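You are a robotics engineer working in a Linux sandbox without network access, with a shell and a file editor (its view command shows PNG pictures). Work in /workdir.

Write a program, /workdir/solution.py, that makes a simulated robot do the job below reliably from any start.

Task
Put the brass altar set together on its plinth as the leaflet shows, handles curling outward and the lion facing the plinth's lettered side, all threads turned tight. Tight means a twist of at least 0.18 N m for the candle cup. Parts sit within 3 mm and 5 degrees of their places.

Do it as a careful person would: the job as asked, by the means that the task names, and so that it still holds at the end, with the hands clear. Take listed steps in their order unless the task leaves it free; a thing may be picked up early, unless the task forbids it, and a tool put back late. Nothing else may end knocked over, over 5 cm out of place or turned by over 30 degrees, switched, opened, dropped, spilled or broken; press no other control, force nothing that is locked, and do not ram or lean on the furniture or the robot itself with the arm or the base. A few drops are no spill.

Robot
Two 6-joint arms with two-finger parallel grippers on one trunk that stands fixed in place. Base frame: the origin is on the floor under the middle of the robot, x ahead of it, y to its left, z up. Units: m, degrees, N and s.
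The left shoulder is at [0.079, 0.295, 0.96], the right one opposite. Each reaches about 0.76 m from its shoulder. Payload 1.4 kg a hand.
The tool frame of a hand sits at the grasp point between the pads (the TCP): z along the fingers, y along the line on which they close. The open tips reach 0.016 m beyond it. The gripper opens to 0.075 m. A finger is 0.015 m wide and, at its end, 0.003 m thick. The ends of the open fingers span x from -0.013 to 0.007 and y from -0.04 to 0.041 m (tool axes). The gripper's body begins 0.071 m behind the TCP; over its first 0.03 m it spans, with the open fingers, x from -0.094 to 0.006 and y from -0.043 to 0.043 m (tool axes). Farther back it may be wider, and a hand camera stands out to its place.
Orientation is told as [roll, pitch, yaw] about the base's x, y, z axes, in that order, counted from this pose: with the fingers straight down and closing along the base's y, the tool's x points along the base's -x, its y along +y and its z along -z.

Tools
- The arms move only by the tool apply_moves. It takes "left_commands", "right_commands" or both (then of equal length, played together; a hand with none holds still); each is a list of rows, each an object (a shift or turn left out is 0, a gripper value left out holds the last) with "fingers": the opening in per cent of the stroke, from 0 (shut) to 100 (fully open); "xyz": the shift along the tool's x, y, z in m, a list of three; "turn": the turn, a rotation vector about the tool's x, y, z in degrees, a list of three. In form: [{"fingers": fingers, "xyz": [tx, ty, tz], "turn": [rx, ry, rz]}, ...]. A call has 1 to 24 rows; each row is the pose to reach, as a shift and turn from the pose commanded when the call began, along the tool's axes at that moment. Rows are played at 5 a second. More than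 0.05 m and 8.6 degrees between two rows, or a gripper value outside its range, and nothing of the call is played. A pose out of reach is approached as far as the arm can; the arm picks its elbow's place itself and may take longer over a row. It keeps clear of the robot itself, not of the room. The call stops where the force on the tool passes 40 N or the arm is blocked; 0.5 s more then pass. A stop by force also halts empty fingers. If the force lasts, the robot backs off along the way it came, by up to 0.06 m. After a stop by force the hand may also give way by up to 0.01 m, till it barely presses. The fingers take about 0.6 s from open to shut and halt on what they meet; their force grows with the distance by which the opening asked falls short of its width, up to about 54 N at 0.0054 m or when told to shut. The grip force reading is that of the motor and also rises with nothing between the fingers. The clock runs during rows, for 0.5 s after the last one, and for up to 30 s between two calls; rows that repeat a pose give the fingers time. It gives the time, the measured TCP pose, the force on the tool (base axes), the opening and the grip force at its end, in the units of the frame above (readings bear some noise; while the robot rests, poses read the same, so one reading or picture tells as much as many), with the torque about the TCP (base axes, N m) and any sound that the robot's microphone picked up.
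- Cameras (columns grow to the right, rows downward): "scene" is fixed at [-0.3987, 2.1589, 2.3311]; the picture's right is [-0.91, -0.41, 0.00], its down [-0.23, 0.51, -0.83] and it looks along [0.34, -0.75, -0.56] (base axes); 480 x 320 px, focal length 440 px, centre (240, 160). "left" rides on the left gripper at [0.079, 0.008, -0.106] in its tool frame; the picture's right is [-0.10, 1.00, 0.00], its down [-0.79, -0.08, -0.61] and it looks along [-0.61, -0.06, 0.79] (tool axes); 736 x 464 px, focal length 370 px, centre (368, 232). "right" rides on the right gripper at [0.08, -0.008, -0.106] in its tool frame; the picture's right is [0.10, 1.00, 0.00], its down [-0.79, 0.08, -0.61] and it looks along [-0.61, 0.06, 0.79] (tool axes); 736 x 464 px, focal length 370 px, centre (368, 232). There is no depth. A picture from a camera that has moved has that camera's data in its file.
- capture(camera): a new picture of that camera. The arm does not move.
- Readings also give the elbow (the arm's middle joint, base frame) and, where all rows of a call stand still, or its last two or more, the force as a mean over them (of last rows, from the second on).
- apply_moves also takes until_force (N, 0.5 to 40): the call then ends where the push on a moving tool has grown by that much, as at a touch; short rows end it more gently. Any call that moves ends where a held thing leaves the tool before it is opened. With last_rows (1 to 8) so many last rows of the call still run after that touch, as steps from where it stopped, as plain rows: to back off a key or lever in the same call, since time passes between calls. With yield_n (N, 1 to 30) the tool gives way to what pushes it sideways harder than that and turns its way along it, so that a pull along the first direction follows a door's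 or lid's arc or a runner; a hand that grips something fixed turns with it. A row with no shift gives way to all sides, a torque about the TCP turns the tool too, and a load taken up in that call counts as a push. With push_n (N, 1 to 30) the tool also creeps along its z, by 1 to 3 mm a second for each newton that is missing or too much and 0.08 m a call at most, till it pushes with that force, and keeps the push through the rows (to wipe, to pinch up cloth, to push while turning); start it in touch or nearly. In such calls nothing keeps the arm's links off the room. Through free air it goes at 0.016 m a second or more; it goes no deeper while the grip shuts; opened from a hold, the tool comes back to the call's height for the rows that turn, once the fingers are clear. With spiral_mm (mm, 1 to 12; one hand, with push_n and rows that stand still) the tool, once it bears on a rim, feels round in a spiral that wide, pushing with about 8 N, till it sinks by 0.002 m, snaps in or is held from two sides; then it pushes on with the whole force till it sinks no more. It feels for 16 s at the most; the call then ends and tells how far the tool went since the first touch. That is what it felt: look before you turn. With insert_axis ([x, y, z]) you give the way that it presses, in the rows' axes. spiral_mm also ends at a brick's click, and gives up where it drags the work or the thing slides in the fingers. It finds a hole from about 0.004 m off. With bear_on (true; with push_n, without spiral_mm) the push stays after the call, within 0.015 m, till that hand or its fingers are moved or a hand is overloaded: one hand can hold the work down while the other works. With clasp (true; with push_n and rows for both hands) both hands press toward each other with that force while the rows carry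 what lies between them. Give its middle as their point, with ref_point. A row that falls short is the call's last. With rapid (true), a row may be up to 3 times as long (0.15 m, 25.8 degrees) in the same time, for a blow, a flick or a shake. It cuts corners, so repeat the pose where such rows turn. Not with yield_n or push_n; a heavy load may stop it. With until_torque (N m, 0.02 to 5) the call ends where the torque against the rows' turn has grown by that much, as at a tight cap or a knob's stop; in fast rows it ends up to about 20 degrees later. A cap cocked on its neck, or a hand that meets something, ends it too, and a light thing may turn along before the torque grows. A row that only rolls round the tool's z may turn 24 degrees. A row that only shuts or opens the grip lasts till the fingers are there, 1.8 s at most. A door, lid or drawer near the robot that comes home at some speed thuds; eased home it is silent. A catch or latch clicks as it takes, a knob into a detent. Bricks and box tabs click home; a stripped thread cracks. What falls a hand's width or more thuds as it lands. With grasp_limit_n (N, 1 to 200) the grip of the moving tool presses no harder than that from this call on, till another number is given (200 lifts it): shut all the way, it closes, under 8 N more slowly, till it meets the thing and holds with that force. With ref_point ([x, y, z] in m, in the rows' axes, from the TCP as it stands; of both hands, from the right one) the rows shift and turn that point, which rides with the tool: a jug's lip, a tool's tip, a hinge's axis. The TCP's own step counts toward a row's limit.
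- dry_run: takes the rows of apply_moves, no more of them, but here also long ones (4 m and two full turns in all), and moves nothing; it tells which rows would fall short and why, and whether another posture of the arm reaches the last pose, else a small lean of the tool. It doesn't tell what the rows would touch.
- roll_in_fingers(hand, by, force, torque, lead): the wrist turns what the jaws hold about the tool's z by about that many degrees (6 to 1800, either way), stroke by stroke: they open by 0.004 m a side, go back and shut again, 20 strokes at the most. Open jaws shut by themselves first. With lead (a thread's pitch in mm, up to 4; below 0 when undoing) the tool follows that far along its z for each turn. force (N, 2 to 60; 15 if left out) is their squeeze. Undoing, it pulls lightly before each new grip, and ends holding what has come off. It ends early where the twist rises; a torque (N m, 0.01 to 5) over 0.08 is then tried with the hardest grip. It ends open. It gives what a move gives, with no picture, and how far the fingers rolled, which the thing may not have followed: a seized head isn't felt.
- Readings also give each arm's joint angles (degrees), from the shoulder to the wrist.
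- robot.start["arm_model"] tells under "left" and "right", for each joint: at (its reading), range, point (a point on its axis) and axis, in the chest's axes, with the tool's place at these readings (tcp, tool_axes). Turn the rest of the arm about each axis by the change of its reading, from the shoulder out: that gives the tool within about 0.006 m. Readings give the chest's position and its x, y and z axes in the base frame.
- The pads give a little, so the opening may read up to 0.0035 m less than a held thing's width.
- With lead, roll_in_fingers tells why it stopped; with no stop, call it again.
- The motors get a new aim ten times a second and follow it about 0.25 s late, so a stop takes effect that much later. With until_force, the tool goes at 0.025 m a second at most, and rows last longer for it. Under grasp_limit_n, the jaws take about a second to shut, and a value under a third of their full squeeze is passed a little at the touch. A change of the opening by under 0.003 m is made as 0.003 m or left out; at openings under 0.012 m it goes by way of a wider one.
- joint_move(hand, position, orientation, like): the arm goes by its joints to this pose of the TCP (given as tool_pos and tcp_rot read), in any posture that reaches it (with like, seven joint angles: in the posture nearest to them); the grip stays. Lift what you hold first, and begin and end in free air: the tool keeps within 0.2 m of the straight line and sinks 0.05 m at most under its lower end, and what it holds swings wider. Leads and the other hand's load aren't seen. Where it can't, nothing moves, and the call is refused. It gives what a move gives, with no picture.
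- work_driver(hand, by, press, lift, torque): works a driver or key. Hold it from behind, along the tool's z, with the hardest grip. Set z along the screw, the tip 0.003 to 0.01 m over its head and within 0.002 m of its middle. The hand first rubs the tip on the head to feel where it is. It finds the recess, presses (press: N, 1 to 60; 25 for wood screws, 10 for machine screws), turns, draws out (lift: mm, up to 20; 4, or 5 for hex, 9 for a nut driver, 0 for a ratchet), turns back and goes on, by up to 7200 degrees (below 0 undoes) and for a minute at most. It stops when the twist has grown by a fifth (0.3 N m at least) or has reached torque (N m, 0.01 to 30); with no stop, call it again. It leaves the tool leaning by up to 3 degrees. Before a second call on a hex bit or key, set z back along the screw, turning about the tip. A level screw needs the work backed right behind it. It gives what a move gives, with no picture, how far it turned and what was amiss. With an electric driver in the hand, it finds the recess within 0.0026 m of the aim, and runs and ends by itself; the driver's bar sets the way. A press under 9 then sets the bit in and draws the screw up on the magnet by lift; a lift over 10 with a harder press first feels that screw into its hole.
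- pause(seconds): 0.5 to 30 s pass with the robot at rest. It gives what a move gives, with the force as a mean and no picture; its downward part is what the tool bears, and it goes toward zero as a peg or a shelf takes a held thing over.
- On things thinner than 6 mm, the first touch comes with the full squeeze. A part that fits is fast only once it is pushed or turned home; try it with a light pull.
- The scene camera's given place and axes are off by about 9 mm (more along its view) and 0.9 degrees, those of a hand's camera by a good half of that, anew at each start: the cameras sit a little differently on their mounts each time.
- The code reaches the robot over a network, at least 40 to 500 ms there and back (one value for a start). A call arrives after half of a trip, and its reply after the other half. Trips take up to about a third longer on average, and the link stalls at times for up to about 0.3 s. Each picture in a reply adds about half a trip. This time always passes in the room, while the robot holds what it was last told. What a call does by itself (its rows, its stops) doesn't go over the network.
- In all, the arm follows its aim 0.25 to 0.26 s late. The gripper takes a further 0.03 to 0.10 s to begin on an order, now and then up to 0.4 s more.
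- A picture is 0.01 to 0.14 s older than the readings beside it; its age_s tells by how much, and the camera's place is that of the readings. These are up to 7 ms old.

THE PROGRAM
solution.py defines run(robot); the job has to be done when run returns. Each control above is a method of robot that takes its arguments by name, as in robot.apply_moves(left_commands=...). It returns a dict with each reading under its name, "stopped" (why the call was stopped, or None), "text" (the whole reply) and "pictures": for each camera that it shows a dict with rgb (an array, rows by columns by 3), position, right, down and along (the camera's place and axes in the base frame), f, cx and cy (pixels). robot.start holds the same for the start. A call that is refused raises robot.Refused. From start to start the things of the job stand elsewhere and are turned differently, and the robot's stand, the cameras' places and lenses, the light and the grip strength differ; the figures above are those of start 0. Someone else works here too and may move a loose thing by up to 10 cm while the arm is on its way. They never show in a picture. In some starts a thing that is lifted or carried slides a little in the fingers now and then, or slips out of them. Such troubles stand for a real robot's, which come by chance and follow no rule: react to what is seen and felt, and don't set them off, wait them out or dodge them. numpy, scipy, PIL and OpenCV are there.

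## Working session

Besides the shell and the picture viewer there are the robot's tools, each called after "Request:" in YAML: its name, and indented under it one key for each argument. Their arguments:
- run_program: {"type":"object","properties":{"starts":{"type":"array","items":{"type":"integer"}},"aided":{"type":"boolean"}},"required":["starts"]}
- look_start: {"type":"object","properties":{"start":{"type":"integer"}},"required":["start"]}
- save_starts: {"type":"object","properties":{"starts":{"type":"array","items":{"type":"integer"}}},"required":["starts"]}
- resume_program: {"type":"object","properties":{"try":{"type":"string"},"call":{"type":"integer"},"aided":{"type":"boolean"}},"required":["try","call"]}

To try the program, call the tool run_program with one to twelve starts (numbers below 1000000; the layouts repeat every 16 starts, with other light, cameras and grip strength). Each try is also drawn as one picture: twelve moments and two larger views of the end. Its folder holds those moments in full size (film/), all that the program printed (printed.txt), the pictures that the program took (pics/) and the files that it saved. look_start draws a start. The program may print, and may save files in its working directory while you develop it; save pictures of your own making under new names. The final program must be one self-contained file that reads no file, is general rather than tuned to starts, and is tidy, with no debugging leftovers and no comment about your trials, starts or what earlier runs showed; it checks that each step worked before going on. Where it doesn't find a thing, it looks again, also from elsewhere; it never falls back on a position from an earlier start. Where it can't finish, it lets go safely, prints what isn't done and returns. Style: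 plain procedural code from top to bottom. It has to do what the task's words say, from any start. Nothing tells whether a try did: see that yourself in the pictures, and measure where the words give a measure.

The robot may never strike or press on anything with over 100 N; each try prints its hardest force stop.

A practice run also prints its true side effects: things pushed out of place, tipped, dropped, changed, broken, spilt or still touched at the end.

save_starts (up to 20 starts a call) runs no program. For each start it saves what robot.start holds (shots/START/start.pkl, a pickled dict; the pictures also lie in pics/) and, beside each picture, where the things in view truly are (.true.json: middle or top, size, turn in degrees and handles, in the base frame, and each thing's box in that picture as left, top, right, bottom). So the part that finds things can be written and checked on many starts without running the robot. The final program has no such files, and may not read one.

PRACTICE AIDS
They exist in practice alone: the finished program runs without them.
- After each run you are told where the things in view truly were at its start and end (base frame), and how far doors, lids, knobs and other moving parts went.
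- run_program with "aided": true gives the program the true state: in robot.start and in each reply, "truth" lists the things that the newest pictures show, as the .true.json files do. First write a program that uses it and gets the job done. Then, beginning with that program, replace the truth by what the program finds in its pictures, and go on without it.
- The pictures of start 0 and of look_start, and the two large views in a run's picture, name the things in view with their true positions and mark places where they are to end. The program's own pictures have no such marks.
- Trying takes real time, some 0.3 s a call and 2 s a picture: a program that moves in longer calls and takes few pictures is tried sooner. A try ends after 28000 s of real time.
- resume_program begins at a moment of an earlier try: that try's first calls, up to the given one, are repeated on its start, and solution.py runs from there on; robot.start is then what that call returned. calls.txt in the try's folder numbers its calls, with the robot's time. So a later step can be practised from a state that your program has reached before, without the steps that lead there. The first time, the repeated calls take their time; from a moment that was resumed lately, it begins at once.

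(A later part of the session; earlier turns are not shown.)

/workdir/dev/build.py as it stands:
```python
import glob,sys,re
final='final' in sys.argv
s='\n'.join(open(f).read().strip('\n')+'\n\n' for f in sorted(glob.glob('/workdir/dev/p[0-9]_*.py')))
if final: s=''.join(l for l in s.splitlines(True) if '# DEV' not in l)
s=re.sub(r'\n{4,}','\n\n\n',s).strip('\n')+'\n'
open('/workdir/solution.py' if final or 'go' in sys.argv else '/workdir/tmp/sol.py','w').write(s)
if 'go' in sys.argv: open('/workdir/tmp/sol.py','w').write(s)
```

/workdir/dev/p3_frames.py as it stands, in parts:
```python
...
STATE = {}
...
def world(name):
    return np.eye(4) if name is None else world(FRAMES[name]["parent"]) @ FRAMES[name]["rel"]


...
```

```bash
cd /workdir; cat dev/p8_skills.py dev/p9_run.py
```

```text
# ---------------------------------------------------------------- watching the work

NEARBY = np.eye(6) * np.radians(0.45) ** 2
IN_HAND = spread(2.5, 1.5, 2.5, 2.5, 4, 2.5)
LYING = spread(3, 3, 0.5, 0.6, 0.6, 2.5)
SEATED = spread(0.7, 0.7, 0.5, 0.5, 0.5, 1.5)
ANYHOW = spread(2.5, 2.5, 2.5, 2.5, 2.5, 4)


def looseness(name):
    """How far a thing may be from where it is thought to be."""
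    parent = FRAMES[name]["parent"]
    return IN_HAND if parent in SIDES else LYING if parent == "table" else SEATED


def snapshot():
    return {name: dict(frame) for name, frame in FRAMES.items()}


def roll_back(frames):
    FRAMES.update({name: dict(frame) for name, frame in frames.items()})
    stage(STATE["readings"])


def search(views, ground, focus, cov, scale):
    """Bring the looking arms, then the part in focus, then the arm that holds it near to what the views show."""
    holder = FRAMES[focus]["parent"]
    for view in views:
        seek([view], ground, {view["hand"]: NEARBY}, scale, 300, 5)
    seek([view for view in views if view["hand"] == holder] or views, [focus], {focus: cov}, 2 * scale, 400, 6)
    if holder in SIDES and len(views) > 1:
        seek(views, ground + [focus], {holder: NEARBY}, scale, 300, 5)


def observe(hands, focus, wide=False, cov=None):
    """Correct the looking arms and the things in sight by fresh pictures. Returns what fit does.

    A wide look starts from several guesses and keeps the one that agrees best."""
    views, cov = [look(hand) for hand in hands], looseness(focus) if cov is None else cov
    dump(views, focus, (wide, cov), globals())  # DEV
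    near = [name for name in known() if np.linalg.norm((world(name) - world(focus))[:3, 3]) < 0.22]
    ground = [name for name in near if lineage(name)[-1] == "table" and name != focus]
    free = {**{hand: NEARBY for hand in hands}, **{name: looseness(name) for name in ground}, focus: cov}
    before, results = snapshot(), []
    for scale in (0, 0.6, 1.0, 2.0) if wide else (0,):
        roll_back(before)
        if scale >= 1:
            nudge_all(hands, -np.array([FRAMES[hand]["drift"] for hand in hands]))
        if scale:
            search(views, ground + PLINTH, focus, cov, scale)
        found = fit(views, ground + [focus] + PLINTH, free, (4.0, 2.5, 1.6, 1.0))
        strain = sum(FRAMES[name]["drift"] @ np.linalg.solve(free[name], FRAMES[name]["drift"]) for name in free)
        results.append((agreement(found) + 0.5 * found[focus][0] + 0.3 * found[focus][2] - 0.001 * strain, found, snapshot()))
        if len(results) > 1 and not any(share < 0.65 and count > 30 for share, count, _ in found.values()):
            break
    _, found, frames = max(results, key=lambda result: result[0])
    roll_back(frames)
    trace("  see", np.array([r[0] for r in results]), " ".join("%s %.2f/%d" % (n, f[0], f[1]) for n, f in found.items() if f[1]), *[np.degrees(FRAMES[h]["drift"]) for h in hands], FRAMES[focus]["drift"] * [1e3, 1e3, 1e3, 57, 57, 57])  # DEV
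    snap(views, focus, globals())  # DEV
    return found


def amiss(result, least=40):
    """Whether a fit had enough of a thing in view to tell that it is not there."""
    return result[0] < 0.45 and result[1] > least


def watch(hand, target, tools):
    """Bring the other hand's camera to see where a hand works. Returns the hands that can look."""
    T = watching_pose(other(hand), target, np.array(tools))
    if T is None:
        park(other(hand))
        return [hand]
    travel(other(hand), T)
    return [hand, other(hand)]


# ---------------------------------------------------------------- taking and releasing


def holds(hand):
    return -0.006 < ARMS[hand]["opening"] - ARMS[hand]["width"] < 0.003 and ARMS[hand]["opening"] > 0.002


def approach(hand, name, aim, width):
    """Bring open fingers round a part; aim gives the tool's pose for the part as it is seen."""
    move_fingers(hand, opening_for(width))
    travel(hand, aim() @ shift(z=-BACK_OFF))
    for back in (BACK_OFF, 0.024):
        settle(hand, aim() @ shift(z=-back), 0.004)
        before = aim()
        if amiss(observe([hand], name, wide=back == BACK_OFF)[name], 10):
            raise Lost(name, "is not where it was")
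        if gap(before, aim())[0] > 0.008:
            raise Setback("the %s is not quite where it was" % name)
    for back in (0.018, 0.006):
        settle(hand, aim() @ shift(z=-back), 0.0015, 2)
    settle(hand, aim(), 0.0012, 3)
    trace("grasp error", to_twist(inverse(aim()) @ world(hand)) * [1e3, 1e3, 1e3, 57, 57, 57])  # DEV


def grip_on(hand, name, width):
    ARMS[hand]["width"] = width
    move_fingers(hand, 0)
    trace("closed", 1e3 * ARMS[hand]["opening"], 1e3 * width, STATE["reply"][hand + "_grasp_force"])  # DEV
    if not holds(hand):
        let_go(hand)
        raise Setback("the fingers did not close on the %s" % name)


def take(name, grip):
    """Grip a part, from where it lies or from the other hand."""
    hand, grasp, giver = grip["hand"], grip["grasp"], FRAMES[name]["parent"]
    if giver not in SIDES:
        park(other(hand))
    STATE["failures"].append((name, hand, grip["listed"]))
    approach(hand, name, lambda: world(name) @ grasp, grip["width"])
    grip_on(hand, name, grip["width"])
    STATE["failures"].pop()
    T = world(name)
    put(name, shift(*(inverse(world(hand)) @ T @ grasp)[1, 3] * -world(hand)[:3, 1]) @ T, hand)
    if giver in SIDES:
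        let_go(giver)
    else:
        glide(hand, shift(z=0.025) @ world(hand), 0.008)
    check_held([hand], name)


def check_held(hands, name):
    """See how a part sits in the fingers of the first hand."""
    before = FRAMES[name]["rel"]
    if not holds(hands[0]):
        raise Lost(name, "has left the fingers")
    if amiss(observe(hands, name, wide=True)[name], 10):
        raise Lost(name, "has shifted in the fingers")
    put(name, world(name), hands[0])
    distance, degrees = gap(before, FRAMES[name]["rel"])
    if distance > 0.012 or degrees > 9:
        raise Setback("the %s has slid in the fingers" % name)


def let_go(hand):
    """Open the fingers and draw them back."""
    move_fingers(hand, opening_for(ARMS[hand]["width"]))
    start = world(hand)
    glide(hand, start @ shift(z=-0.016), 0.006)
    glide(hand, start @ shift(z=-BACK_OFF))


def release(hands, name):
    """Let a part go and see where it has come to rest."""
    put(name, world(name), "table")
    let_go(hands[0])
    if amiss(observe(hands, name, True, ANYHOW)[name], 10):
        raise Lost(name, "has not stayed where it was put")
    put(name, world(name), "table")


# ---------------------------------------------------------------- setting down and seating


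def tool_for(name, T):
    return T @ inverse(FRAMES[name]["rel"])


def lower(hand, name, T, beyond, force):
    """Lower a held part to a pose's height and somewhat beyond, till it meets something."""
    left = world(name)[2, 3] - T[2, 3]
    for _ in range(4):
        stopped = play(hand, between(world(hand), shift(z=-left - beyond) @ world(hand), 0.003), until_force=force)
        trace("lowered", (world(name) - T)[:3, 3] * 1e3, STATE["reply"][hand + "_ft_force"])  # DEV
        before, left = left, world(name)[2, 3] - T[2, 3]
        if not stopped or left < 0.0005 or before - left < 0.001:
            break


def set_down(hand, name, T):
    """Put a held part on the table."""
    travel(hand, tool_for(name, shift(z=0.02) @ T))
    check_held([hand], name)
    settle(hand, tool_for(name, shift(z=0.007) @ T), 0.003)
    lower(hand, name, T, 0.008, 5)
    release([hand], name)
    lay_down(name)


def misfit(name, T):
    """How far a part's middle is from where it would be at a pose, and by how much it is turned."""
    kind = PARTS[name]
    centre, like = MODELS[kind]["centre"], T @ symmetries(kind)
    degrees = lean(inverse(T) @ world(name)) if FOLDS[kind] > 4 else min(gap(world(name), P)[1] for P in like)
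    return np.linalg.norm(apply(world(name), centre) - apply(T, centre)), degrees


def sits_well(name, T):
    distance, degrees = misfit(name, T)
    return distance < 0.003 and degrees < 3.5


def height_at_rest(name):
    """A candle cup stays on top of its thread until it is screwed down."""
    return 0.005 * (PARTS[name] == "candle cup")


def count_as_seated(name):
    put(name, shift(z=height_at_rest(name)) @ goal_of(name), PLACES[name][0])
    STATE["tight"].discard(name)


def hover(hand, name, T):
    """Bring a held part exactly over a pose, coming from above."""
    for height in (0.003, 0.0025, 0.002, 0.0018, 0.0016, 0.0014, 0.0012):
        glide(hand, tool_for(name, shift(z=height) @ T))
        error = (world(name) - T)[:3, 3]
        trace("  hover", error * 1e3, gap(world(name), T)[1])  # DEV
        if np.hypot(*error[:2]) < 0.0007 and error[2] < 0.004:
            break


def seat(hand, name, T):
    """Lower a held part into its place, feeling for it anew if it stays on the rim, and let it go there."""
    parent, _, depth = PLACES[name]
    rel, random = inverse(world(parent)) @ T, np.random.default_rng(len(STATE["failures"]))
    rest = height_at_rest(name)

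    def aim(height):
        return shift(z=height) @ world(parent) @ rel
    above = tool_for(name, aim(depth + 0.02))
    hands = watch(hand, aim(depth)[:3, 3], [tool_for(name, aim(depth)), above, tool_for(name, T) @ shift(z=-BACK_OFF)])
    travel(hand, above)
    check_held(hands, name)
    for attempt in range(7):
        settle(hand, tool_for(name, aim(depth + 0.006)), 0.002, 3)
        found = observe(hands, name)
        if not holds(hand) or amiss(found[name]):
            raise Lost(name, "has shifted in the fingers")
        if amiss(found.get(parent, (0, 0))):
            raise Lost(parent, "is not where it was")
        hover(hand, name, shift(*random.normal(0, 0.0003 * attempt, 2)) @ aim(depth))
        lower(hand, name, aim(rest), 0.005, 6)
        observe(hands, name)
        trace("seated?", (world(name) - aim(rest))[:3, 3] * 1e3, gap(world(name), aim(0))[1])  # DEV
        if (world(name) - aim(rest))[2, 3] < 0.0025:
            break
        glide(hand, shift(z=(aim(depth + 0.009) - world(name))[2, 3]) @ world(hand), 0.005)
        check_held(hands, name)
    else:
        raise Setback("the %s does not go into its place" % name)
    release(hands, name)
    trace("PLACED", name, np.array(misfit(name, aim(rest))) * [1e3, 1])  # DEV
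    if not sits_well(name, aim(rest)):
        raise Setback("the %s does not sit well" % name)
    count_as_seated(name)


# ---------------------------------------------------------------- screwing

TIGHT = 0.36


def twist(hand):
    return STATE["reply"][hand + "_ft_torque"][2]


def tighten(hand, name, idle):
    """Turn a gripped cup on in small steps; tells whether the twist has grown enough over its idle reading."""
    start, axis = world(hand), shift(*goal_of(name)[:3, 3])
    for degrees in range(2, 21, 2):
        T = axis @ turn("z", -degrees) @ inverse(axis) @ start
        if solve_joints(hand, T)[1] < 1:
            break
        glide(hand, T)
        trace("  twist", degrees, twist(hand), idle)  # DEV
        if twist(hand) - idle > TIGHT:
            return True
    return False


def screw_tight(name):
    """Turn a cup that rests on its stud down, stroke by stroke, till it is tight."""
    hand, stroke = best_stroke(name)
    if hand is None:
        raise Setback("no hand can turn the %s" % name)

    def arc(height=0.0):
        return shift(*goal_of(name)[:3, 3]) @ shift(z=height) @ stroke
    trace("SCREW", hand, 4 * len(stroke), 180 - lean(stroke[0]))  # DEV
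    park(other(hand))
    approach(hand, name, lambda: arc()[0], CUP_WIDTH)
    idle, tight = [0.04], False
    for count in range(2400 // (4 * len(stroke)) + 3):
        settle(hand, arc()[0], 0.0015, 3)
        grip_on(hand, name, CUP_WIDTH)
        if play(hand, arc(-0.001)[2::2], until_torque=0.12):
            tight = tighten(hand, name, np.median(idle))
        else:
            idle.append(twist(hand))
        trace("  stroke", count, idle[-1], STATE["reply"][hand + "_ft_force"])  # DEV
        move_fingers(hand, opening_for(CUP_WIDTH))
        if tight:
            break
        if count == 0:
            observe([hand], name)
        reached = np.argmax(np.sum(stroke[:, :3, :3] * world(hand)[:3, :3], (1, 2)))
        if play(hand, arc()[reached % 2:reached + 1:2][::-1]):
            raise Setback("the hand was stopped on its way round the %s" % name)
    let_go(hand)
    put(name, goal_of(name), PLACES[name][0])
    observe([hand], name, cov=spread(0.5, 0.5, 3, 0.5, 0.5, 1))
    trace("SCREWED", name, tight, misfit(name, goal_of(name))[0] * 1e3)  # DEV
    if not tight or misfit(name, goal_of(name))[0] > 0.003:
        raise Setback("the %s is not yet down and tight" % name)
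    STATE["tight"].add(name)
# ---------------------------------------------------------------- recovering


def forget(name):
    trace("forget", name)  # DEV
    for part in [part for part in known() if name in lineage(part)]:
        del FRAMES[part]


def put_away(hand):
    """Set whatever a hand holds down on a free spot, feeling for the table."""
    name = held(hand)
    if holds(hand):
        model, turns = FRAMES[name]["model"], turn("z", np.arange(0, 360, 15)) @ pose(world(name)[:3, :3])
        low = apply(turns[0], model["hull"])[:, 2].min() - apply(turns[0], model["centre"])[2]
        poses = combine(shift(*np.transpose(free_spots(name, 20))), shift(z=-low), turns, shift(*-model["centre"]))
        widths = np.full(len(poses), ARMS[hand]["width"])
        costs = stance_costs(hand, tool_for(name, shift(z=0.01) @ poses), widths, name, 0.04)
        costs += np.linalg.norm((poses - world(name))[:, :3, 3], axis=1) + np.arange(len(poses)) / len(poses)
        if not np.isfinite(costs.min()):
            raise Setback("there is no spot for the %s" % name)
        park(other(hand))
        travel(hand, tool_for(name, shift(z=0.04) @ poses[costs.argmin()]))
        lower(hand, name, poses[costs.argmin()], 0.02, 6)
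    put(name, world(name), "table")
    STATE["doubted"].add(name)
    let_go(hand)


def refind_plinth(views):
    """Make sure of the plinth's place, and search for it if it has been moved."""
    riders = [name for name in known() if "plinth" in lineage(name)] + PLINTH
    if sum(lock_on(dict(view), riders) for view in views) > 1 and "plinth" not in STATE["doubted"]:
        return
    sightings = sight_plinth(views)
    if sightings:
        seen = np.median([T for _, T in sightings], 0)
        put("plinth", shift(*seen[:2, 3], table_height()) @ turn("z", heading(seen[:, 0])), "table")
        fit([dict(view) for view, _ in sightings], riders, {"plinth": ON_TABLE}, (6.0, 4.0, 2.5, 1.6), 0.4)


def confirm(views, name, T):
    """Whether a part is to be seen at or near a pose; if so it is taken to be there."""
    frame = FRAMES.get(name)
    add_frame(name, "table", inverse(world("table")) @ T, PARTS[name])
    share, count, inner = best_fit(views, name, [T], 4 * ANYHOW)
    trace("  confirm", name, share, count, inner)  # DEV
    if share > 0.7 and count > 40:
        put(name, world(name), "table")
        return True
    FRAMES.pop(name)
    FRAMES.update({name: frame} if frame else {})
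    return False


def review(views):
    """Check every part against a round of views, and search them for those that are not where they were."""
    refind_plinth(views)
    trusted = [name for name in known() if name not in STATE["doubted"]]
    views = [view for view in views if lock_on(view, trusted + PLINTH)]
    if not views:
        return False
    free = {"plinth": LYING, **{name: looseness(name) for name in known()}}
    found = fit(views, known() + PLINTH, free, (2.5, 1.6, 1.0), 0.3)
    trace("review", len(views), " ".join("%s %.2f/%d" % (n, f[0], f[1]) for n, f in found.items()))  # DEV
    for name in PARTS:
        if name in FRAMES and (name in STATE["doubted"] or amiss(found[name])):
            if confirm(views, name, world(name)):
                STATE["doubted"].discard(name)
            else:
                forget(name)
        based = PLACES[name][0] == "plinth" or seated(PLACES[name][0])
        if based and not seated(name):
            T = shift(z=height_at_rest(name)) @ goal_of(name)
            if (name in FRAMES or confirm(views, name, T)) and sits_well(name, T):
                count_as_seated(name)
    identify(views)
    for name in known():
        if FRAMES[name]["parent"] == "table":
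            lay_down(name)
    STATE["doubted"].clear()
    return not missing()


def survey():
    """Look over the whole table, from other places each time, until every part is accounted for."""
    STATE["surveys"] += 1
    nudge_all(SIDES, -np.array([FRAMES[hand]["drift"] for hand in SIDES]))
    for hand in SIDES:
        if held(hand):
            put_away(hand)
        move_fingers(hand, STROKE)
    attempt = STATE["surveys"] - 1
    if not review(look_round("left", attempt) + look_round("right", attempt)):
        raise Lost(" and the ".join(missing()) or "plinth", "cannot be found")


# ---------------------------------------------------------------- the job


def carry_out(name, move):
    """Take a part and carry it as far as one planned move goes."""
    hand = move["grip"]["hand"]
    trace("MOVE", name, hand, move["to"], move["cost"], 1e3 * move["grip"]["width"], 180 - lean(world(name) @ move["grip"]["grasp"]), 180 - lean(move["pose"] @ move["grip"]["grasp"]))  # DEV
    if not np.isfinite(move["cost"]):
        raise Lost(name, "cannot be brought to its place from where it seems to be")
    if held(hand) != name:
        take(name, move["grip"])
    if move["to"] == "table":
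        set_down(hand, name, move["pose"])
    elif move["to"] == "other hand":
        park(other(hand))
        travel(hand, tool_for(name, move["pose"]))
        check_held([hand], name)
        take(name, move["taker"])
    else:
        seat(hand, name, move["pose"])


def unfinished():
    return [name for name in PARTS if not seated(name) or PARTS[name] == "candle cup" and name not in STATE["tight"]]


def next_step():
    """Do the next thing that the leaflet asks for, or first fetch a part that it would put out of reach."""
    left = unfinished()
    checkpoint(left[0], globals())  # DEV
    if seated(left[0]):
        return screw_tight(left[0])
    holding = [held(hand) for hand in SIDES if held(hand)]
    for k, name in enumerate(left):
        move = k and not holding and not seated(name) and plan_ahead(name, left[:k])
        if move:
            return carry_out(name, move)
    name = (holding + left)[0]
    if name != left[0]:
        return survey()
    carry_out(name, plan(name))


def run(robot):
    build_models()
    robot = Spy(robot)  # DEV
    if not resumed(robot, globals()):  # DEV
        set_up_arms(robot)
        STATE.update(failures=[], tight=set(), doubted=set(), surveys=0)
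        for hand in SIDES:
            move_fingers(hand, STROKE)
        calibrate(look_round("left") + look_round("right"))
        pair_off()
    if experiment(globals()): return  # DEV
    setbacks, unsure, checked = [], bool(missing()), False
    while len(setbacks) < 12 and (unfinished() or not checked):
        try:
            if unsure or not unfinished():
                survey()
                unsure, checked = False, not unfinished()
            else:
                next_step()
        except Setback as setback:
            trace("SETBACK", setback)  # DEV
            print("Setback:", setback)
            setbacks.append(unfinished()[:1])
            if isinstance(setback, Lost):
                STATE["doubted"].add(setback.name)
            unsure = unsure or isinstance(setback, Lost) or setbacks.count(setbacks[-1]) % 3 == 0
    for hand in SIDES:
        park(hand)
    print("Not done: " + ", ".join(unfinished()) if unfinished() else "The altar set is put together.")
```

```bash
cd /workdir; cat tmp/sv.py tmp/t6.py tmp/sh.py tmp/res.sh tmp/t4.py; ls runs; ls runs/019_start9; cat runs/019_start9/trace.txt | cut -c1-260 | sed -n 1,200p | grep -v -e '  try' -e sight -e '  lock' | head -120
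```

```text
import os; os.environ['OPENBLAS_NUM_THREADS']='1'
import sys,pickle,types,glob,time
os.system('python3 /workdir/dev/build.py')
sys.path.insert(0,'/workdir/tmp')
from sol import *
import devtools; devtools.LOG['echo']=True
from truth import truth
def load(s,run='007'):
    V,d=pickle.load(open(f'/workdir/data/survey{s}.pkl','rb'))
    if not MODELS: build_models()
    FRAMES.clear(); set_up_arms(types.SimpleNamespace(start=d))
    return [make_view(v['rgb'],v['hand'],v['readings']) for v in V]
def sheet(ims,out,cols):
    ims=list(ims)
    while len(ims)%cols: ims.append(np.zeros_like(ims[0]))
    cv2.imwrite(out,np.vstack([np.hstack(ims[r:r+cols]) for r in range(0,len(ims),cols)]))
def half(i,f=0.62): return cv2.resize(i[::-1,::-1],None,fx=f,fy=f,interpolation=cv2.INTER_AREA)
def draw(v,names=None,sc=1):
    it=each([v]); next(it); im=cv2.resize(v['rgb'][:,:,::-1],None,fx=sc,fy=sc,interpolation=cv2.INTER_CUBIC)
    for n in names or [b for b in bodies() if b!='leaflet']:
        l=outline(v,n,2.5)
        if l:
            for u,o in zip(l['u'],l['outer']): cv2.circle(im,tuple(np.int32(((u+0.5)*sc-0.5)*16)),8*sc//2+4,(255,255,0) if o else (255,0,255),-1,cv2.LINE_AA,4)
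    stage(STATE['readings']); return im
def true_poses(T):
    out=[]
    for t in T:
        k=[k for k in list(FOLDS)+['plinth'] if k in t['name']]
        if not k: continue
        k=k[0]; c=shift(*t['centre'])
        if k=='handle': P=c@turn('z',t['yaw'])@turn('x',t['tilt'])@shift(-.0059,0,-.0415)
        elif k=='candle cup' and t['tilt']>20: P=c@turn('z',t['yaw']-90)@turn('x',t['tilt'])@shift(0,0,-.0185)
        else: P=c@turn('z',t['yaw'])@shift(0,0,-t['size'][2]/2)
        out.append((k,P))
    return out
def compare(s):
    P=true_poses(truth(s)); A=[p for k,p in P if k=='plinth'][0]; X=A@inverse(world('plinth')); o=[]
    for n in PARTS:
        if n not in FRAMES: o.append(n+' MISSING'); continue
        k=PARTS[n]; W=X@world(n); c=MODELS[k]['centre']
        p=min([p for kk,p in P if kk==k],key=lambda p:np.linalg.norm(apply(p,c)-apply(W,c)))
        a=np.degrees(np.arccos(np.clip(p[:3,2]@W[:3,2],-1,1))) if FOLDS[k]>4 else min(gap(p,W@S)[1] for S in symmetries(k))
        d=1e3*(apply(W,c)-apply(p,c))
        if np.abs(d).max()>2.5 or a>3: o.append('%s %s %.0f'%(n,','.join('%.0f'%x for x in d),a))
    print(s,'plinth off',np.round(1e3*(world('plinth')-A)[:3,3]),' | '.join(o),end='')
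def restore(s):
    V=load(s); F,sl,top,er=pickle.load(open(f'/workdir/tmp/st{s}.pkl','rb'))
    for n,f in F.items(): FRAMES[n]=dict(f,model=MODELS.get(f['kind']))
    for v,x in zip(V,sl): v['slack']=x
    for h in SIDES: ARMS[h]['errors']=er[h]
    STATE['failures']=[]; STATE['top']=top; stage(STATE['readings']); return V
def true_scene(s):
    d=pickle.load(open(f'/workdir/shots/{s}/start.pkl','rb'))
    if not MODELS: build_models()
    FRAMES.clear(); set_up_arms(types.SimpleNamespace(start=d)); STATE['failures']=[]
    P=true_poses(truth(s))
    for k,T in P:
        n=k if k in PARTS or k=='plinth' else (k+' 1' if k+' 1' not in FRAMES else k+' 2')
        add_frame(n,'table',inverse(world('table'))@T,k)
    add_frame('rings','plinth',np.eye(4),'rings')
    p=world('plinth'); front=min(min(world(n)[0,3] for n in PARTS if n in FRAMES)-0.01,p[0,3]-0.2)
    STATE['top']=np.array([[front,-0.52],[0.95,-0.52],[0.95,0.75],[front,0.75]])
    add_frame('leaflet','table',shift(max(p[0,3]+0.23,max(world(n)[0,3] for n in PARTS if n in FRAMES and abs(world(n)[1,3]-0.24)<0.24)+0.15),0.24),'leaflet')
    for n in PARTS:
        if n in FRAMES: lay_down(n)
def replay(run,n,kind='obs'):
    import sol
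    if not MODELS: build_models()
    r=devtools.load_ck(glob.glob('/workdir/runs/%s*/%s/%04d.pkl'%(run,kind,n))[0],vars(sol)); stage(STATE['readings'])
    if r: return [make_view(cv2.imdecode(b,1),h,q) for b,h,q in r[0]],r[1],r[2]
from sv import *
import sol
for n in map(int,sys.argv[2:]):
    V,focus,w=replay(sys.argv[1],n)
    sol.look=lambda h:[v for v in V if v['hand']==h][0]
    t=time.time()
    wide,cov=w if isinstance(w,tuple) else (w,None)
    trace(n,focus); observe([v['hand'] for v in V],focus,wide,cov)
    sheet([draw(v)[::-1,::-1] for v in V],'tmp/m.png',len(V))
# montage of snaps: sh.py RUNPREFIX first last [cols scale]
import sys,glob,cv2,numpy as np,os
d=sorted(glob.glob('/workdir/runs/%s*'%sys.argv[1]))[0]
fs=sorted(glob.glob(d+'/snaps/*.jpg'))
sel=[]
for a in sys.argv[2].split(','):
    lo,hi=(a.split('-')*2)[:2]; sel+=[f for f in fs if int(lo)<=int(os.path.basename(f)[:4])<=int(hi)]
cols=int(sys.argv[3]) if len(sys.argv)>3 else 3; sc=float(sys.argv[4]) if len(sys.argv)>4 else 0.6
ims=[cv2.resize(cv2.imread(f),None,fx=sc,fy=sc,interpolation=cv2.INTER_AREA if sc<1 else cv2.INTER_CUBIC) for f in sel]
while len(ims)%cols: ims.append(np.zeros_like(ims[0]))
cv2.imwrite('/workdir/tmp/m.png',np.vstack([np.hstack(ims[r:r+cols]) for r in range(0,len(ims),cols)])); print(len(sel))
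# res.sh RUN CALL : prepare resume
ls /workdir/runs/$1*/ck/$(printf %04d $2).pkl > /workdir/tmp/resume.txt; cat /workdir/tmp/resume.txt; python3 /workdir/dev/build.py go
from sv import *
def desc(n,m):
    g=m['grip']; a=180-lean(world(n)@g['grasp']); b=180-lean(m['pose']@g['grasp'])
    return ' %s%.1f w%.0f %.0f>%s%.0f'%(g['hand'][0].upper(),m['cost'],g['width']*1e3,a,m['to'][0],b)
for s in map(int,sys.argv[1:]):
    restore(s); out=[]; t0=time.time(); pair_off(); L=list(PARTS)
    for i,n in enumerate(L):
        for j in range(i+1,len(L)):
            m=plan_ahead(L[j],L[i:j])
            if m: out.append('FETCH '+L[j]+desc(L[j],m)); put(L[j],m['pose'],'table')
        o=n+':'
        for it in range(5):
            m=plan(n)
            if not np.isfinite(m['cost']): o+=' FAIL'; break
            o+=desc(n,m)
            if m['to']=='place': break
            if m['to']=='table': put(n,m['pose'],'table')
            else:
                k=m['taker']; put(n,world(k['hand'])@inverse(k['grasp']),k['hand']); ARMS[k['hand']].update({'width':k['width']})
        put(n,goal_of(n)@(shift(z=0.008) if 'candle cup' in n else np.eye(4)),PLACES[n][0]); out.append(o)
    print(s,round(time.time()-t0),'|'.join(out).replace('candlestick ','st').replace('candle cup ','cup').replace('drip pan ','pan').replace('handle ','h'),flush=True)
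002_start1
003_start10
004_start4
005_start4
006_start4
007_start0
007_start1
007_start10
007_start14
007_start7
007_start8
008_start11
008_start12
008_start13
008_start15
008_start2
008_start3
008_start4
008_start5
008_start6
008_start9
009_start2
010_start2
011_start2
012_start2
013_start2
014_start2
015_start2
016_start2
017_start2
018_start2
019_start2
019_start9
calls.log
calls.txt
ck
film
film.png
obs
pics
printed.txt
snaps
solution.py
trace.txt
[28 36 45] plinth 8 [   1.   1011.      0.98    0.87  963.      0.89]
[28 36 46] leaflet 0.64 [0.86 0.08] -8.00
[28 36 47] block 0.79 [0.35 0.09] -92.00
[28 36 88] calibrated 12 [ 1.71 -0.19  1.05 -1.15  3.24 -0.09] [ 0.77  0.55  0.25  0.86  2.48 -0.46] [0.97 0.99 0.97 0.96 0.95 0.97 0.96 0.99 0.96 0.99 0.97 1.   0.87]
[28 36 103] calibrated 12 [ 1.7  -0.19  1.07 -1.17  3.24 -0.09] [ 0.77  0.58  0.24  0.84  2.48 -0.47] [0.96 0.99 0.97 0.97 0.96 0.97 0.96 0.99 0.96 0.99 0.96 1.   0.87]
[28 36 112] calibrated 12 [ 1.71 -0.18  1.06 -1.18  3.24 -0.08] [ 0.77  0.57  0.25  0.84  2.48 -0.47] [0.97 0.99 0.97 0.97 0.97 0.97 0.95 0.99 0.96 0.99 0.97 1.   0.88]
[28 36 113] leaflet 0.65 [0.86 0.09] -8.00
[28 36 113] block 0.78 [0.35 0.09] -92.00
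[28 36 113] CK censer
[28 36 115] MOVE censer left place 0.21 57.00 60.14 60.00
[32 75 139]   see [1.53 1.51] handle 1 0.92/49 censer 0.87/244 plinth 0.94/99 rings 0.92/61 [-0.15  0.21 -0.16 -0.41  0.3   0.16] [ 0.33  1.8   0.01 -0.24 -0.42  0.05]
[34 77 142]   see [1.42] handle 1 0.91/41 censer 0.79/310 plinth 0.86/66 rings 0.93/64 [-0.37  0.35 -0.19 -0.48  0.21  0.17] [ 0.32  1.64 -0.09 -0.3  -0.48  0.13]
[40 84 146] grasp error [-1.36  0.53 -0.19 -0.15 -0.08 -0.26]
[41 85 148] closed 56.40 57.00 59.70
[43 87 151]   see [1.35 1.35] censer 0.74/331 plinth 0.80/68 rings 0.96/67 [-0.42  0.41 -0.16 -0.47  0.34  0.13] [ 0.17  0.31 -0.2  -0.07 -0.54 -0.01]
[43 87 151]   watch 2.20 0.30 [-0.26 -0.95  0.15] 0.02
[47 98 170]   see [1.13 1.11 1.14 1.14] ash cup 0.91/90 drip pan 2 0.73/169 candle cup 2 0.90/38 censer 0.62/559 plinth 0.52/276 rings 0.80/91 [ 0.03  0.39 -0.4   0.03 -0.35 -0.33] [ 0.01  0.38 -0.43 -0.27  0.68 -0.12] [-1.9   0.17  3.44 -0.35 -1.33  0.1 ]
[51 105 179]   see [1.07] ash cup 0.90/89 handle 1 0.83/60 drip pan 2 0.62/171 candle cup 2 0.90/38 censer 0.59/542 plinth 0.26/244 rings 0.85/90 [-0.1   0.52 -0.52 -0.09 -0.27 -0.42] [-0.06  0.29 -0.42 -0.17  0.66 -0.13] [-0.1  -0.09  0.02 -0.09 -0.54 -0.23]
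[51 105 179] SETBACK the plinth is not where it was
[54 120 196] stopped stopped in row 18 (left hand): the force on the tool changed by as muc
[54 120 196] lowered [-3.4   1.35  0.71] [0.7, -0.9, -1.1]
[55 121 197] stopped stopped in row 3 (left hand): the force on the tool changed by as much
[55 121 197] lowered [-2.71  2.15  0.6 ] [0.0, -1.5, -0.4]
```

```bash
cd /workdir; python3 tmp/sh.py 019_start9 47-51 2 1
```

```text
4
```

View /workdir/tmp/m.png

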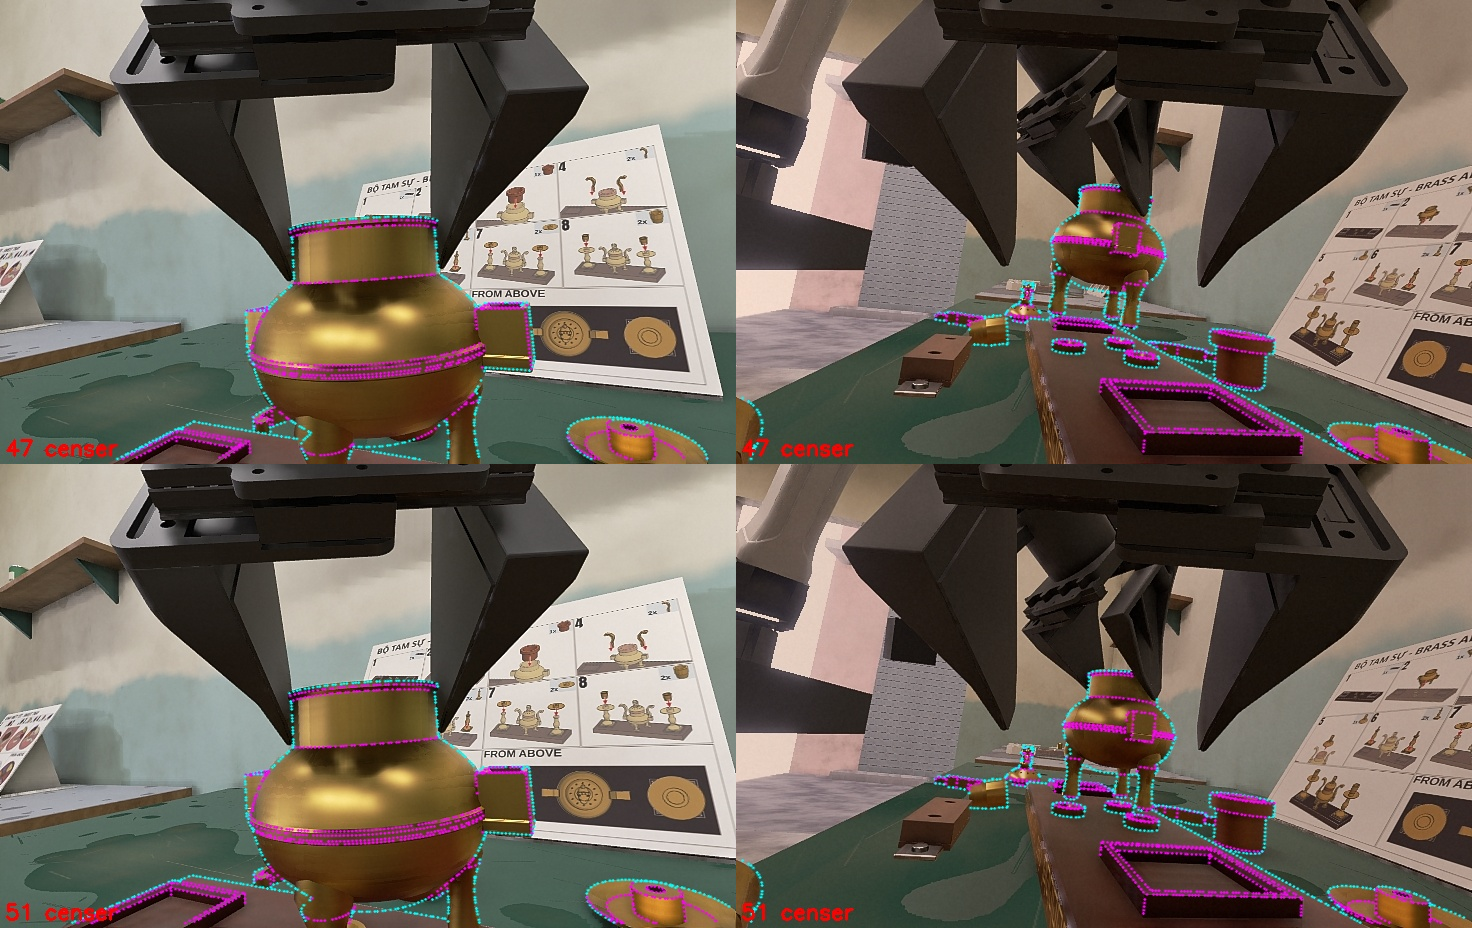

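```bash
cd /workdir; sed -n 1,400p runs/019_start2/calls.log | awk '$1>=60 && $1<=84' | cut -c1-220; grep -v -e '  try' -e sight -e '  lock' runs/019_start2/trace.txt | awk -F'[[ ]' '$2>=58 && $2<=90' | cut -c1-300; python3 tmp/sh.py 019_start2 65-80 2 0.8
```

```text
62 right 23 [1.6, -2.1, 1.7] [-0.04, -0.04, -0.01] [-55.2, 1.2, 0.0, 93.5, 85.3, 90.5, -24.2] 0.0749 
63 left 1 [1.7, -1.0, 0.3] [0.01, 0.02, -0.02] [37.7, 23.9, 0.0, 97.4, 12.3, 104.5, 16.6] 0.0728 
64 left 9 [-4.8, 2.7, -0.5] [0.0, 0.02, 0.02] [22.1, 56.0, 0.0, 58.9, 16.7, 93.6, 2.5] 0.0728 
66 left 4 [-4.9, 1.6, 0.4] [-0.01, 0.03, 0.03] [22.2, 64.3, 0.0, 49.1, 17.1, 93.3, 2.3] 0.0728 
68 left 1 [-5.3, 2.8, 0.4] [-0.02, -0.07, 0.03] [22.1, 68.2, 0.0, 42.6, 20.0, 93.1, 1.9] 0.0728 
69 left 1 [5.3, -2.4, 0.0] [0.01, 0.03, 0.01] [22.1, 67.9, 0.0, 44.7, 19.7, 93.1, 1.8] 0.0728 
70 left 2 [-5.3, 1.8, -0.3] [-0.04, -0.04, 0.01] [22.1, 71.4, 0.0, 37.8, 21.3, 93.1, 1.8] 0.0728 
71 left 1 [-1.4, 0.3, -0.9] [0.01, 0.01, -0.01] [22.1, 71.8, 0.0, 38.7, 21.7, 93.1, 1.9] 0.0728 
72 left 1 [-3.8, 1.9, -0.7] [0.01, -0.03, 0.03] [22.1, 73.1, 0.0, 36.4, 22.0, 93.1, 1.9] 0.0728 
73 left 1 [-26.6, 11.4, -1.4] [0.01, -0.06, 0.02] [22.0, 73.9, 0.0, 35.9, 22.9, 93.1, 1.9] 0.0728 
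74 left 1 [5.5, -1.2, -0.5] [0.04, 0.05, 0.03] [22.0, 74.2, 0.0, 36.8, 23.0, 93.1, 1.9] 0.0728 stopped in row 1 (left hand): the force on the tool passed i
75 left 1 [4.9, -1.7, -0.3] [0.04, 0.02, 0.0] [22.0, 73.9, 0.0, 37.2, 22.7, 93.1, 1.9] 0.0728 
76 left 5 [3.1, -2.2, 0.3] [0.01, 0.08, 0.0] [22.3, 57.9, 0.0, 56.1, 17.4, 93.4, 2.3] 0.0728 
78 left 1 [3.4, -1.5, -0.8] [0.0, 0.06, 0.02] [22.3, 57.9, 0.0, 56.5, 17.1, 93.4, 2.3] 0.0728 
79 right 1 [-0.2, -0.7, 0.7] [-0.02, 0.03, -0.03] [-55.2, 1.2, 0.0, 93.5, 85.2, 90.5, -24.2] 0.0749 
80 left 16 [0.8, 0.7, 2.1] [0.05, 0.0, 0.01] [-36.0, 1.8, 0.0, 96.2, 73.7, 90.6, -30.9] 0.0728 
82 left 4 [-2.7, -0.5, -1.4] [-0.03, 0.04, -0.04] [-24.4, 11.7, 0.0, 84.3, 54.8, 84.2, -18.1] 0.0728 
84 left 6 [2.9, -0.8, 1.0] [0.02, 0.06, -0.02] [13.7, 5.1, 0.0, 92.3, 52.7, 94.3, 8.6] 0.0728 
[61 116 168]   see [1.5 1.5] ash cup 0.91/96 handle 1 0.98/178 handle 2 0.79/11 candlestick 2 0.85/56 censer 0.81/455 plinth 0.96/310 rings 0.76/103 [-0.19  0.78 -0.11 -0.03 -0.06 -0.34] [-0.36  0.87 -0.77  0.44 -0.05 -0.47] [-0.   -0.12  0.07  0.03 -0.08  0.04]
[61 116 168] PLACED censer [0.74 0.28]
[61 116 168] CK ash cup
[61 116 169] MOVE ash cup left place 0.35 58.00 39.92 40.00
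[65 128 178]   see [1.62 1.62] candlestick 2 0.85/307 ash cup 0.98/165 [-0.13  0.2   0.27  0.17 -0.04 -0.06] [ 0.08 -0.11  0.08 -0.1   0.01  0.01]
[67 131 181]   see [1.64] candlestick 2 0.87/315 ash cup 0.98/190 [-0.18 -0.01  0.39  0.35 -0.08 -0.14] [ 2.16 -1.12  0.07 -0.06  0.18  0.04]
[74 138 186] stopped stopped in row 1 (left hand): the force on the tool passed its limit a
[74 138 186] SETBACK the left arm was stopped: stopped in row 1 (left hand): the force on the tool passed its limit at 40 N (the readings are from after the stop); the commanded pose is now the measured one
[74 138 186] CK ash cup
[74 138 187] MOVE ash cup left place 0.87 58.00 39.74 40.00
[77 142 192]   see [0.21 0.28 0.1  0.13] candlestick 2 0.08/337 ash cup 0.18/171 [-0.49  0.15  0.07  0.01  0.28  0.  ] [ 2.31  0.94 -0.01 -0.07  0.04 -0.07]
[77 142 192] SETBACK the ash cup is not where it was
3
```

View /workdir/tmp/m.png

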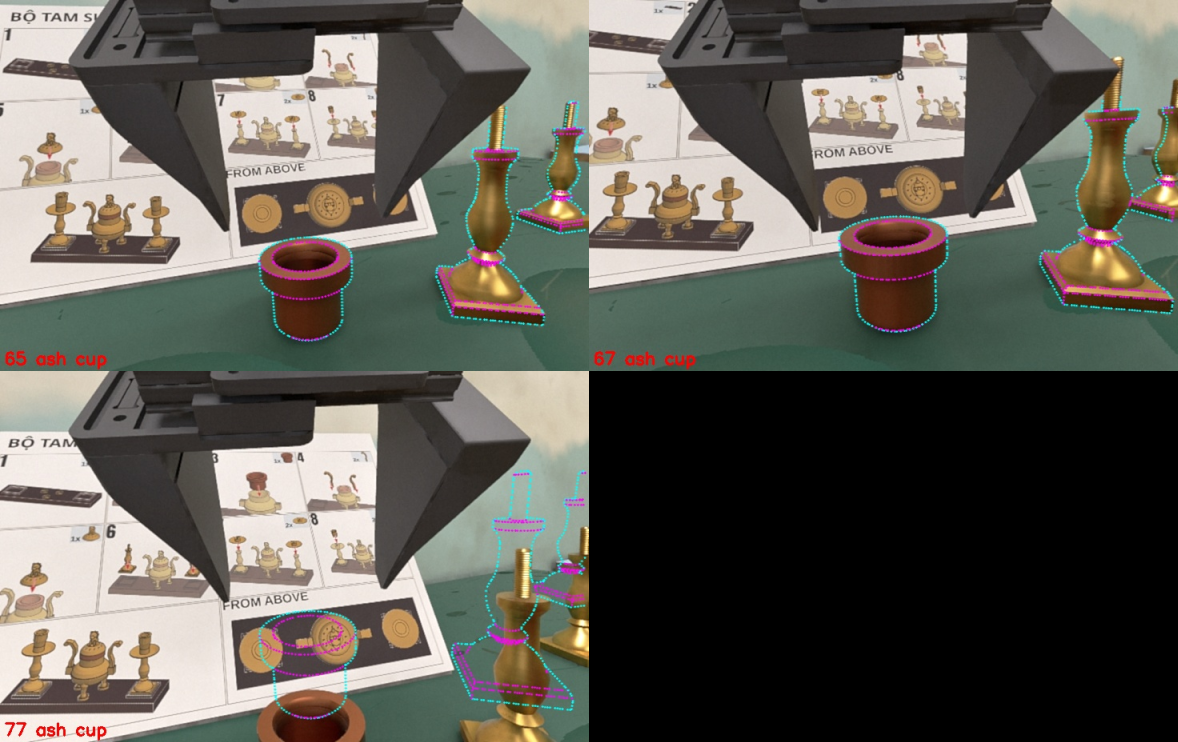

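```bash
cd /workdir; sed -n 60,82p runs/019_start2/calls.txt | cut -c1-250; ls runs/019_start2/pics | sed -n 1,90p | tr '\n' ' '
```

```text
60 115.8 s capture
61 116.2 s capture
62 124.6 s apply_moves
63 125.6 s apply_moves
64 128.2 s apply_moves
65 128.4 s capture
66 130.8 s apply_moves
67 131.0 s capture
68 132.4 s apply_moves
69 133.3 s apply_moves
70 134.5 s apply_moves
71 135.4 s apply_moves
72 136.3 s apply_moves
73 137.2 s apply_moves
74 138.1 s apply_moves
75 140.2 s apply_moves
76 142.1 s apply_moves
77 142.3 s capture
78 144.4 s apply_moves
79 145.3 s apply_moves
80 149.3 s apply_moves
81 149.6 s capture
82 151.3 s apply_moves
000_left.json 000_left.png 000_right.json 000_right.png 000_scene.json 000_scene.png 007_left.json 007_left.png 009_left.json 009_left.png 011_left.json 011_left.png 014_left.json 014_left.png 016_left.json 016_left.png 018_left.json 018_left.png 022_right.json 022_right.png 024_right.json 024_right.png 027_right.json 027_right.png 029_right.json 029_right.png 031_right.json 031_right.png 034_right.json 034_right.png 041_left.json 041_left.png 043_left.json 043_left.png 054_left.json 054_left.png 058_left.json 058_left.png 059_right.json 059_right.png 063_left.json 063_left.png 064_right.json 064_right.png 068_left.json 068_left.png 069_right.json 069_right.png 073_left.json 073_left.png 074_right.json 074_right.png 080_left.json 080_left.png 082_left.json 082_left.png 094_left.json 094_left.png 099_left.json 099_left.png 101_left.json 101_left.png 103_left.json 103_left.png 105_left.json 105_left.png 108_left.json 108_left.png 110_left.json 110_left.png 113_right.json 113_right.png 116_right.json 116_right.png 118_right.json 118_right.png 120_right.json 120_right.png 122_right.json 122_right.png 124_right.json 124_right.png 131_left.json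 131_left.png 133_left.json 133_left.png 147_left.json 147_left.png 149_left.json 149_left.png 
```

```bash
cd /workdir; for n in 080 082 094; do cat runs/019_start2/pics/${n}_left.json | tr -d '\n ' | cut -c1-600; echo; done; python3 - <<'E'
import cv2,numpy as np
ims=[cv2.imread(f'/workdir/runs/019_start2/pics/{n}_left.png')[::-1,::-1] for n in ('080','082','094','099')]
cv2.imwrite('/workdir/tmp/m.png',cv2.resize(np.vstack([np.hstack(ims[:2]),np.hstack(ims[2:])]),None,fx=.7,fy=.7,interpolation=cv2.INTER_AREA))
E
grep -n -i -e censer -e 'ash' runs/019_start2/printed.txt | head
```

```text
{"position":[0.5303,0.1159,0.8795],"right":[0.3651,0.9272,0.0837],"down":[0.0263,-0.1002,0.9946],"along":[0.9306,-0.361,-0.061],"f":370.1,"cx":368.0,"cy":232.0,"age_s":0.109}

{"position":[0.551,0.1071,0.8514],"right":[0.3713,0.9249,0.0819],"down":[0.0137,-0.0936,0.9955],"along":[0.9284,-0.3685,-0.0474],"f":370.1,"cx":368.0,"cy":232.0,"age_s":0.101}

{"position":[0.5342,0.113,0.8737],"right":[0.3728,0.9242,0.0828],"down":[0.0286,-0.1007,0.9945],"along":[0.9275,-0.3684,-0.064],"f":370.1,"cx":368.0,"cy":232.0,"age_s":0.081}

2:Setback: the ash cup is not where it was
3:Setback: the fingers did not close on the ash cup
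4:Setback: the fingers did not close on the ash cup
5:Setback: the fingers did not close on the ash cup
6:Setback: the ash cup is not where it was
7:Setback: the ash cup is not where it was
```

View /workdir/tmp/m.png

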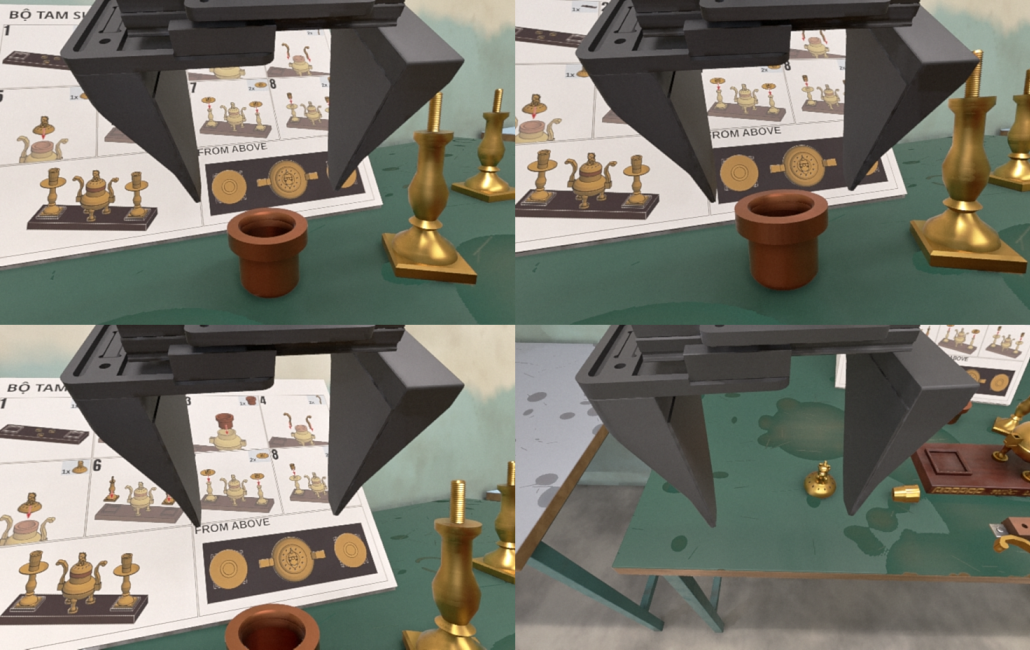

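```bash
cd /workdir; ls runs/019_start2/ck | head -8; cat > tmp/exp.py <<'E'
r=STATE['robot']
for k in range(3):
    p=r.capture(camera='left'); print(k,p['time'],p['pictures']['left']['position'],p['left_joint angles'],p['left_ft_force'],p['left_ft_torque'],p['left_elbow'])
    cv2.imwrite('x%d.png'%k,p['pictures']['left']['rgb'][::-1,::-1,::-1])
    r.pause(seconds=1)
p=r.capture(camera='scene'); cv2.imwrite('x3.png',p['pictures']['scene']['rgb'][:,:,::-1])
print('plinth',world('plinth')[:3,3],world('censer')[:3,3])
E
touch tmp/exp_on; bash tmp/res.sh 019_start2 74
```

```text
0028.pkl
0061.pkl
0074.pkl
0104.pkl
0146.pkl
0164.pkl
0181.pkl
0211.pkl
/workdir/runs/019_start2/ck/0074.pkl
```

Request:
resume_program:
  try: "019_start2"
  call: 76

```text
start 2: the program crashed; ended at 146 s after 1 calls; force stops 1, the hardest at 40 N; side effects: none; picture: runs/020_start2/film.png
truly, at the start (base frame, m): wooden plinth middle [0.528, 0.021, 0.757], turned -90.0 degrees; brass censer middle [0.597, 0.304, 0.788], turned -102.0 degrees; copper ash cup middle [0.698, 0.071, 0.763], turned 158.0 degrees; lion lid middle [0.486, 0.383, 0.771], turned -107.0 degrees; curled handle middle [0.368, 0.083, 0.747], turned 157.0 degrees; brass candlestick middle [0.662, -0.047, 0.806], turned 53.0 degrees; drip pan middle [0.579, -0.316, 0.748], turned -99.0 degrees; curled handle middle [0.402, -0.097, 0.747], turned -102.0 degrees; brass candlestick middle [0.723, -0.246, 0.806], turned -12.0 degrees; drip pan middle [0.469, -0.306, 0.748], turned -19.0 degrees; candle cup middle [0.465, 0.241, 0.755], turned 86.0 degrees; candle cup middle [0.476, -0.206, 0.755], turned 34.0 degrees
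truly, at the end (base frame, m): wooden plinth middle [0.528, 0.021, 0.757], turned -90.0 degrees; brass censer middle [0.529, 0.021, 0.815], turned -91.0 degrees; copper ash cup middle [0.698, 0.071, 0.763], turned 158.0 degrees; curled handle middle [0.368, 0.083, 0.747], turned 157.0 degrees; brass candlestick middle [0.662, -0.047, 0.806], turned 53.0 degrees; drip pan middle [0.579, -0.316, 0.748], turned -99.0 degrees; curled handle middle [0.402, -0.097, 0.747], turned -102.0 degrees; brass candlestick middle [0.723, -0.246, 0.806], turned -12.0 degrees; drip pan middle [0.469, -0.306, 0.748], turned -19.0 degrees; candle cup middle [0.465, 0.241, 0.755], turned 86.0 degrees; candle cup middle [0.476, -0.206, 0.755], turned 34.0 degrees; leaflet middle [0.881, 0.09, 0.873], turned -99.0 degrees
Traceback (most recent call last):
  File "solution.py", line 2057, in run
    if experiment(globals()): return  # DEV
       ~~~~~~~~~~^^^^^^^^^^^
  File "/workdir/dev/devtools.py", line 56, in experiment
    exec(open('/workdir/tmp/exp.py').read(),G); return True
    ~~~~^^^^^^^^^^^^^^^^^^^^^^^^^^^^^^^^^^^^^^
  File "<string>", line 3, in <module>
KeyError: 'time'
```

```bash
cd /workdir; cat > tmp/exp.py <<'E'
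r=STATE['robot']
for k in range(3):
    p=r.capture(camera='left'); print(k,list(p),p['pictures']['left']['position'],p['text'])
    cv2.imwrite('x%d.png'%k,p['pictures']['left']['rgb'][::-1,::-1,::-1])
    print(r.pause(seconds=1)['text'])
p=r.capture(camera='scene'); cv2.imwrite('x3.png',cv2.resize(p['pictures']['scene']['rgb'][60:260,100:420,::-1],(736,464)))
E
```

```text
(no output)
```

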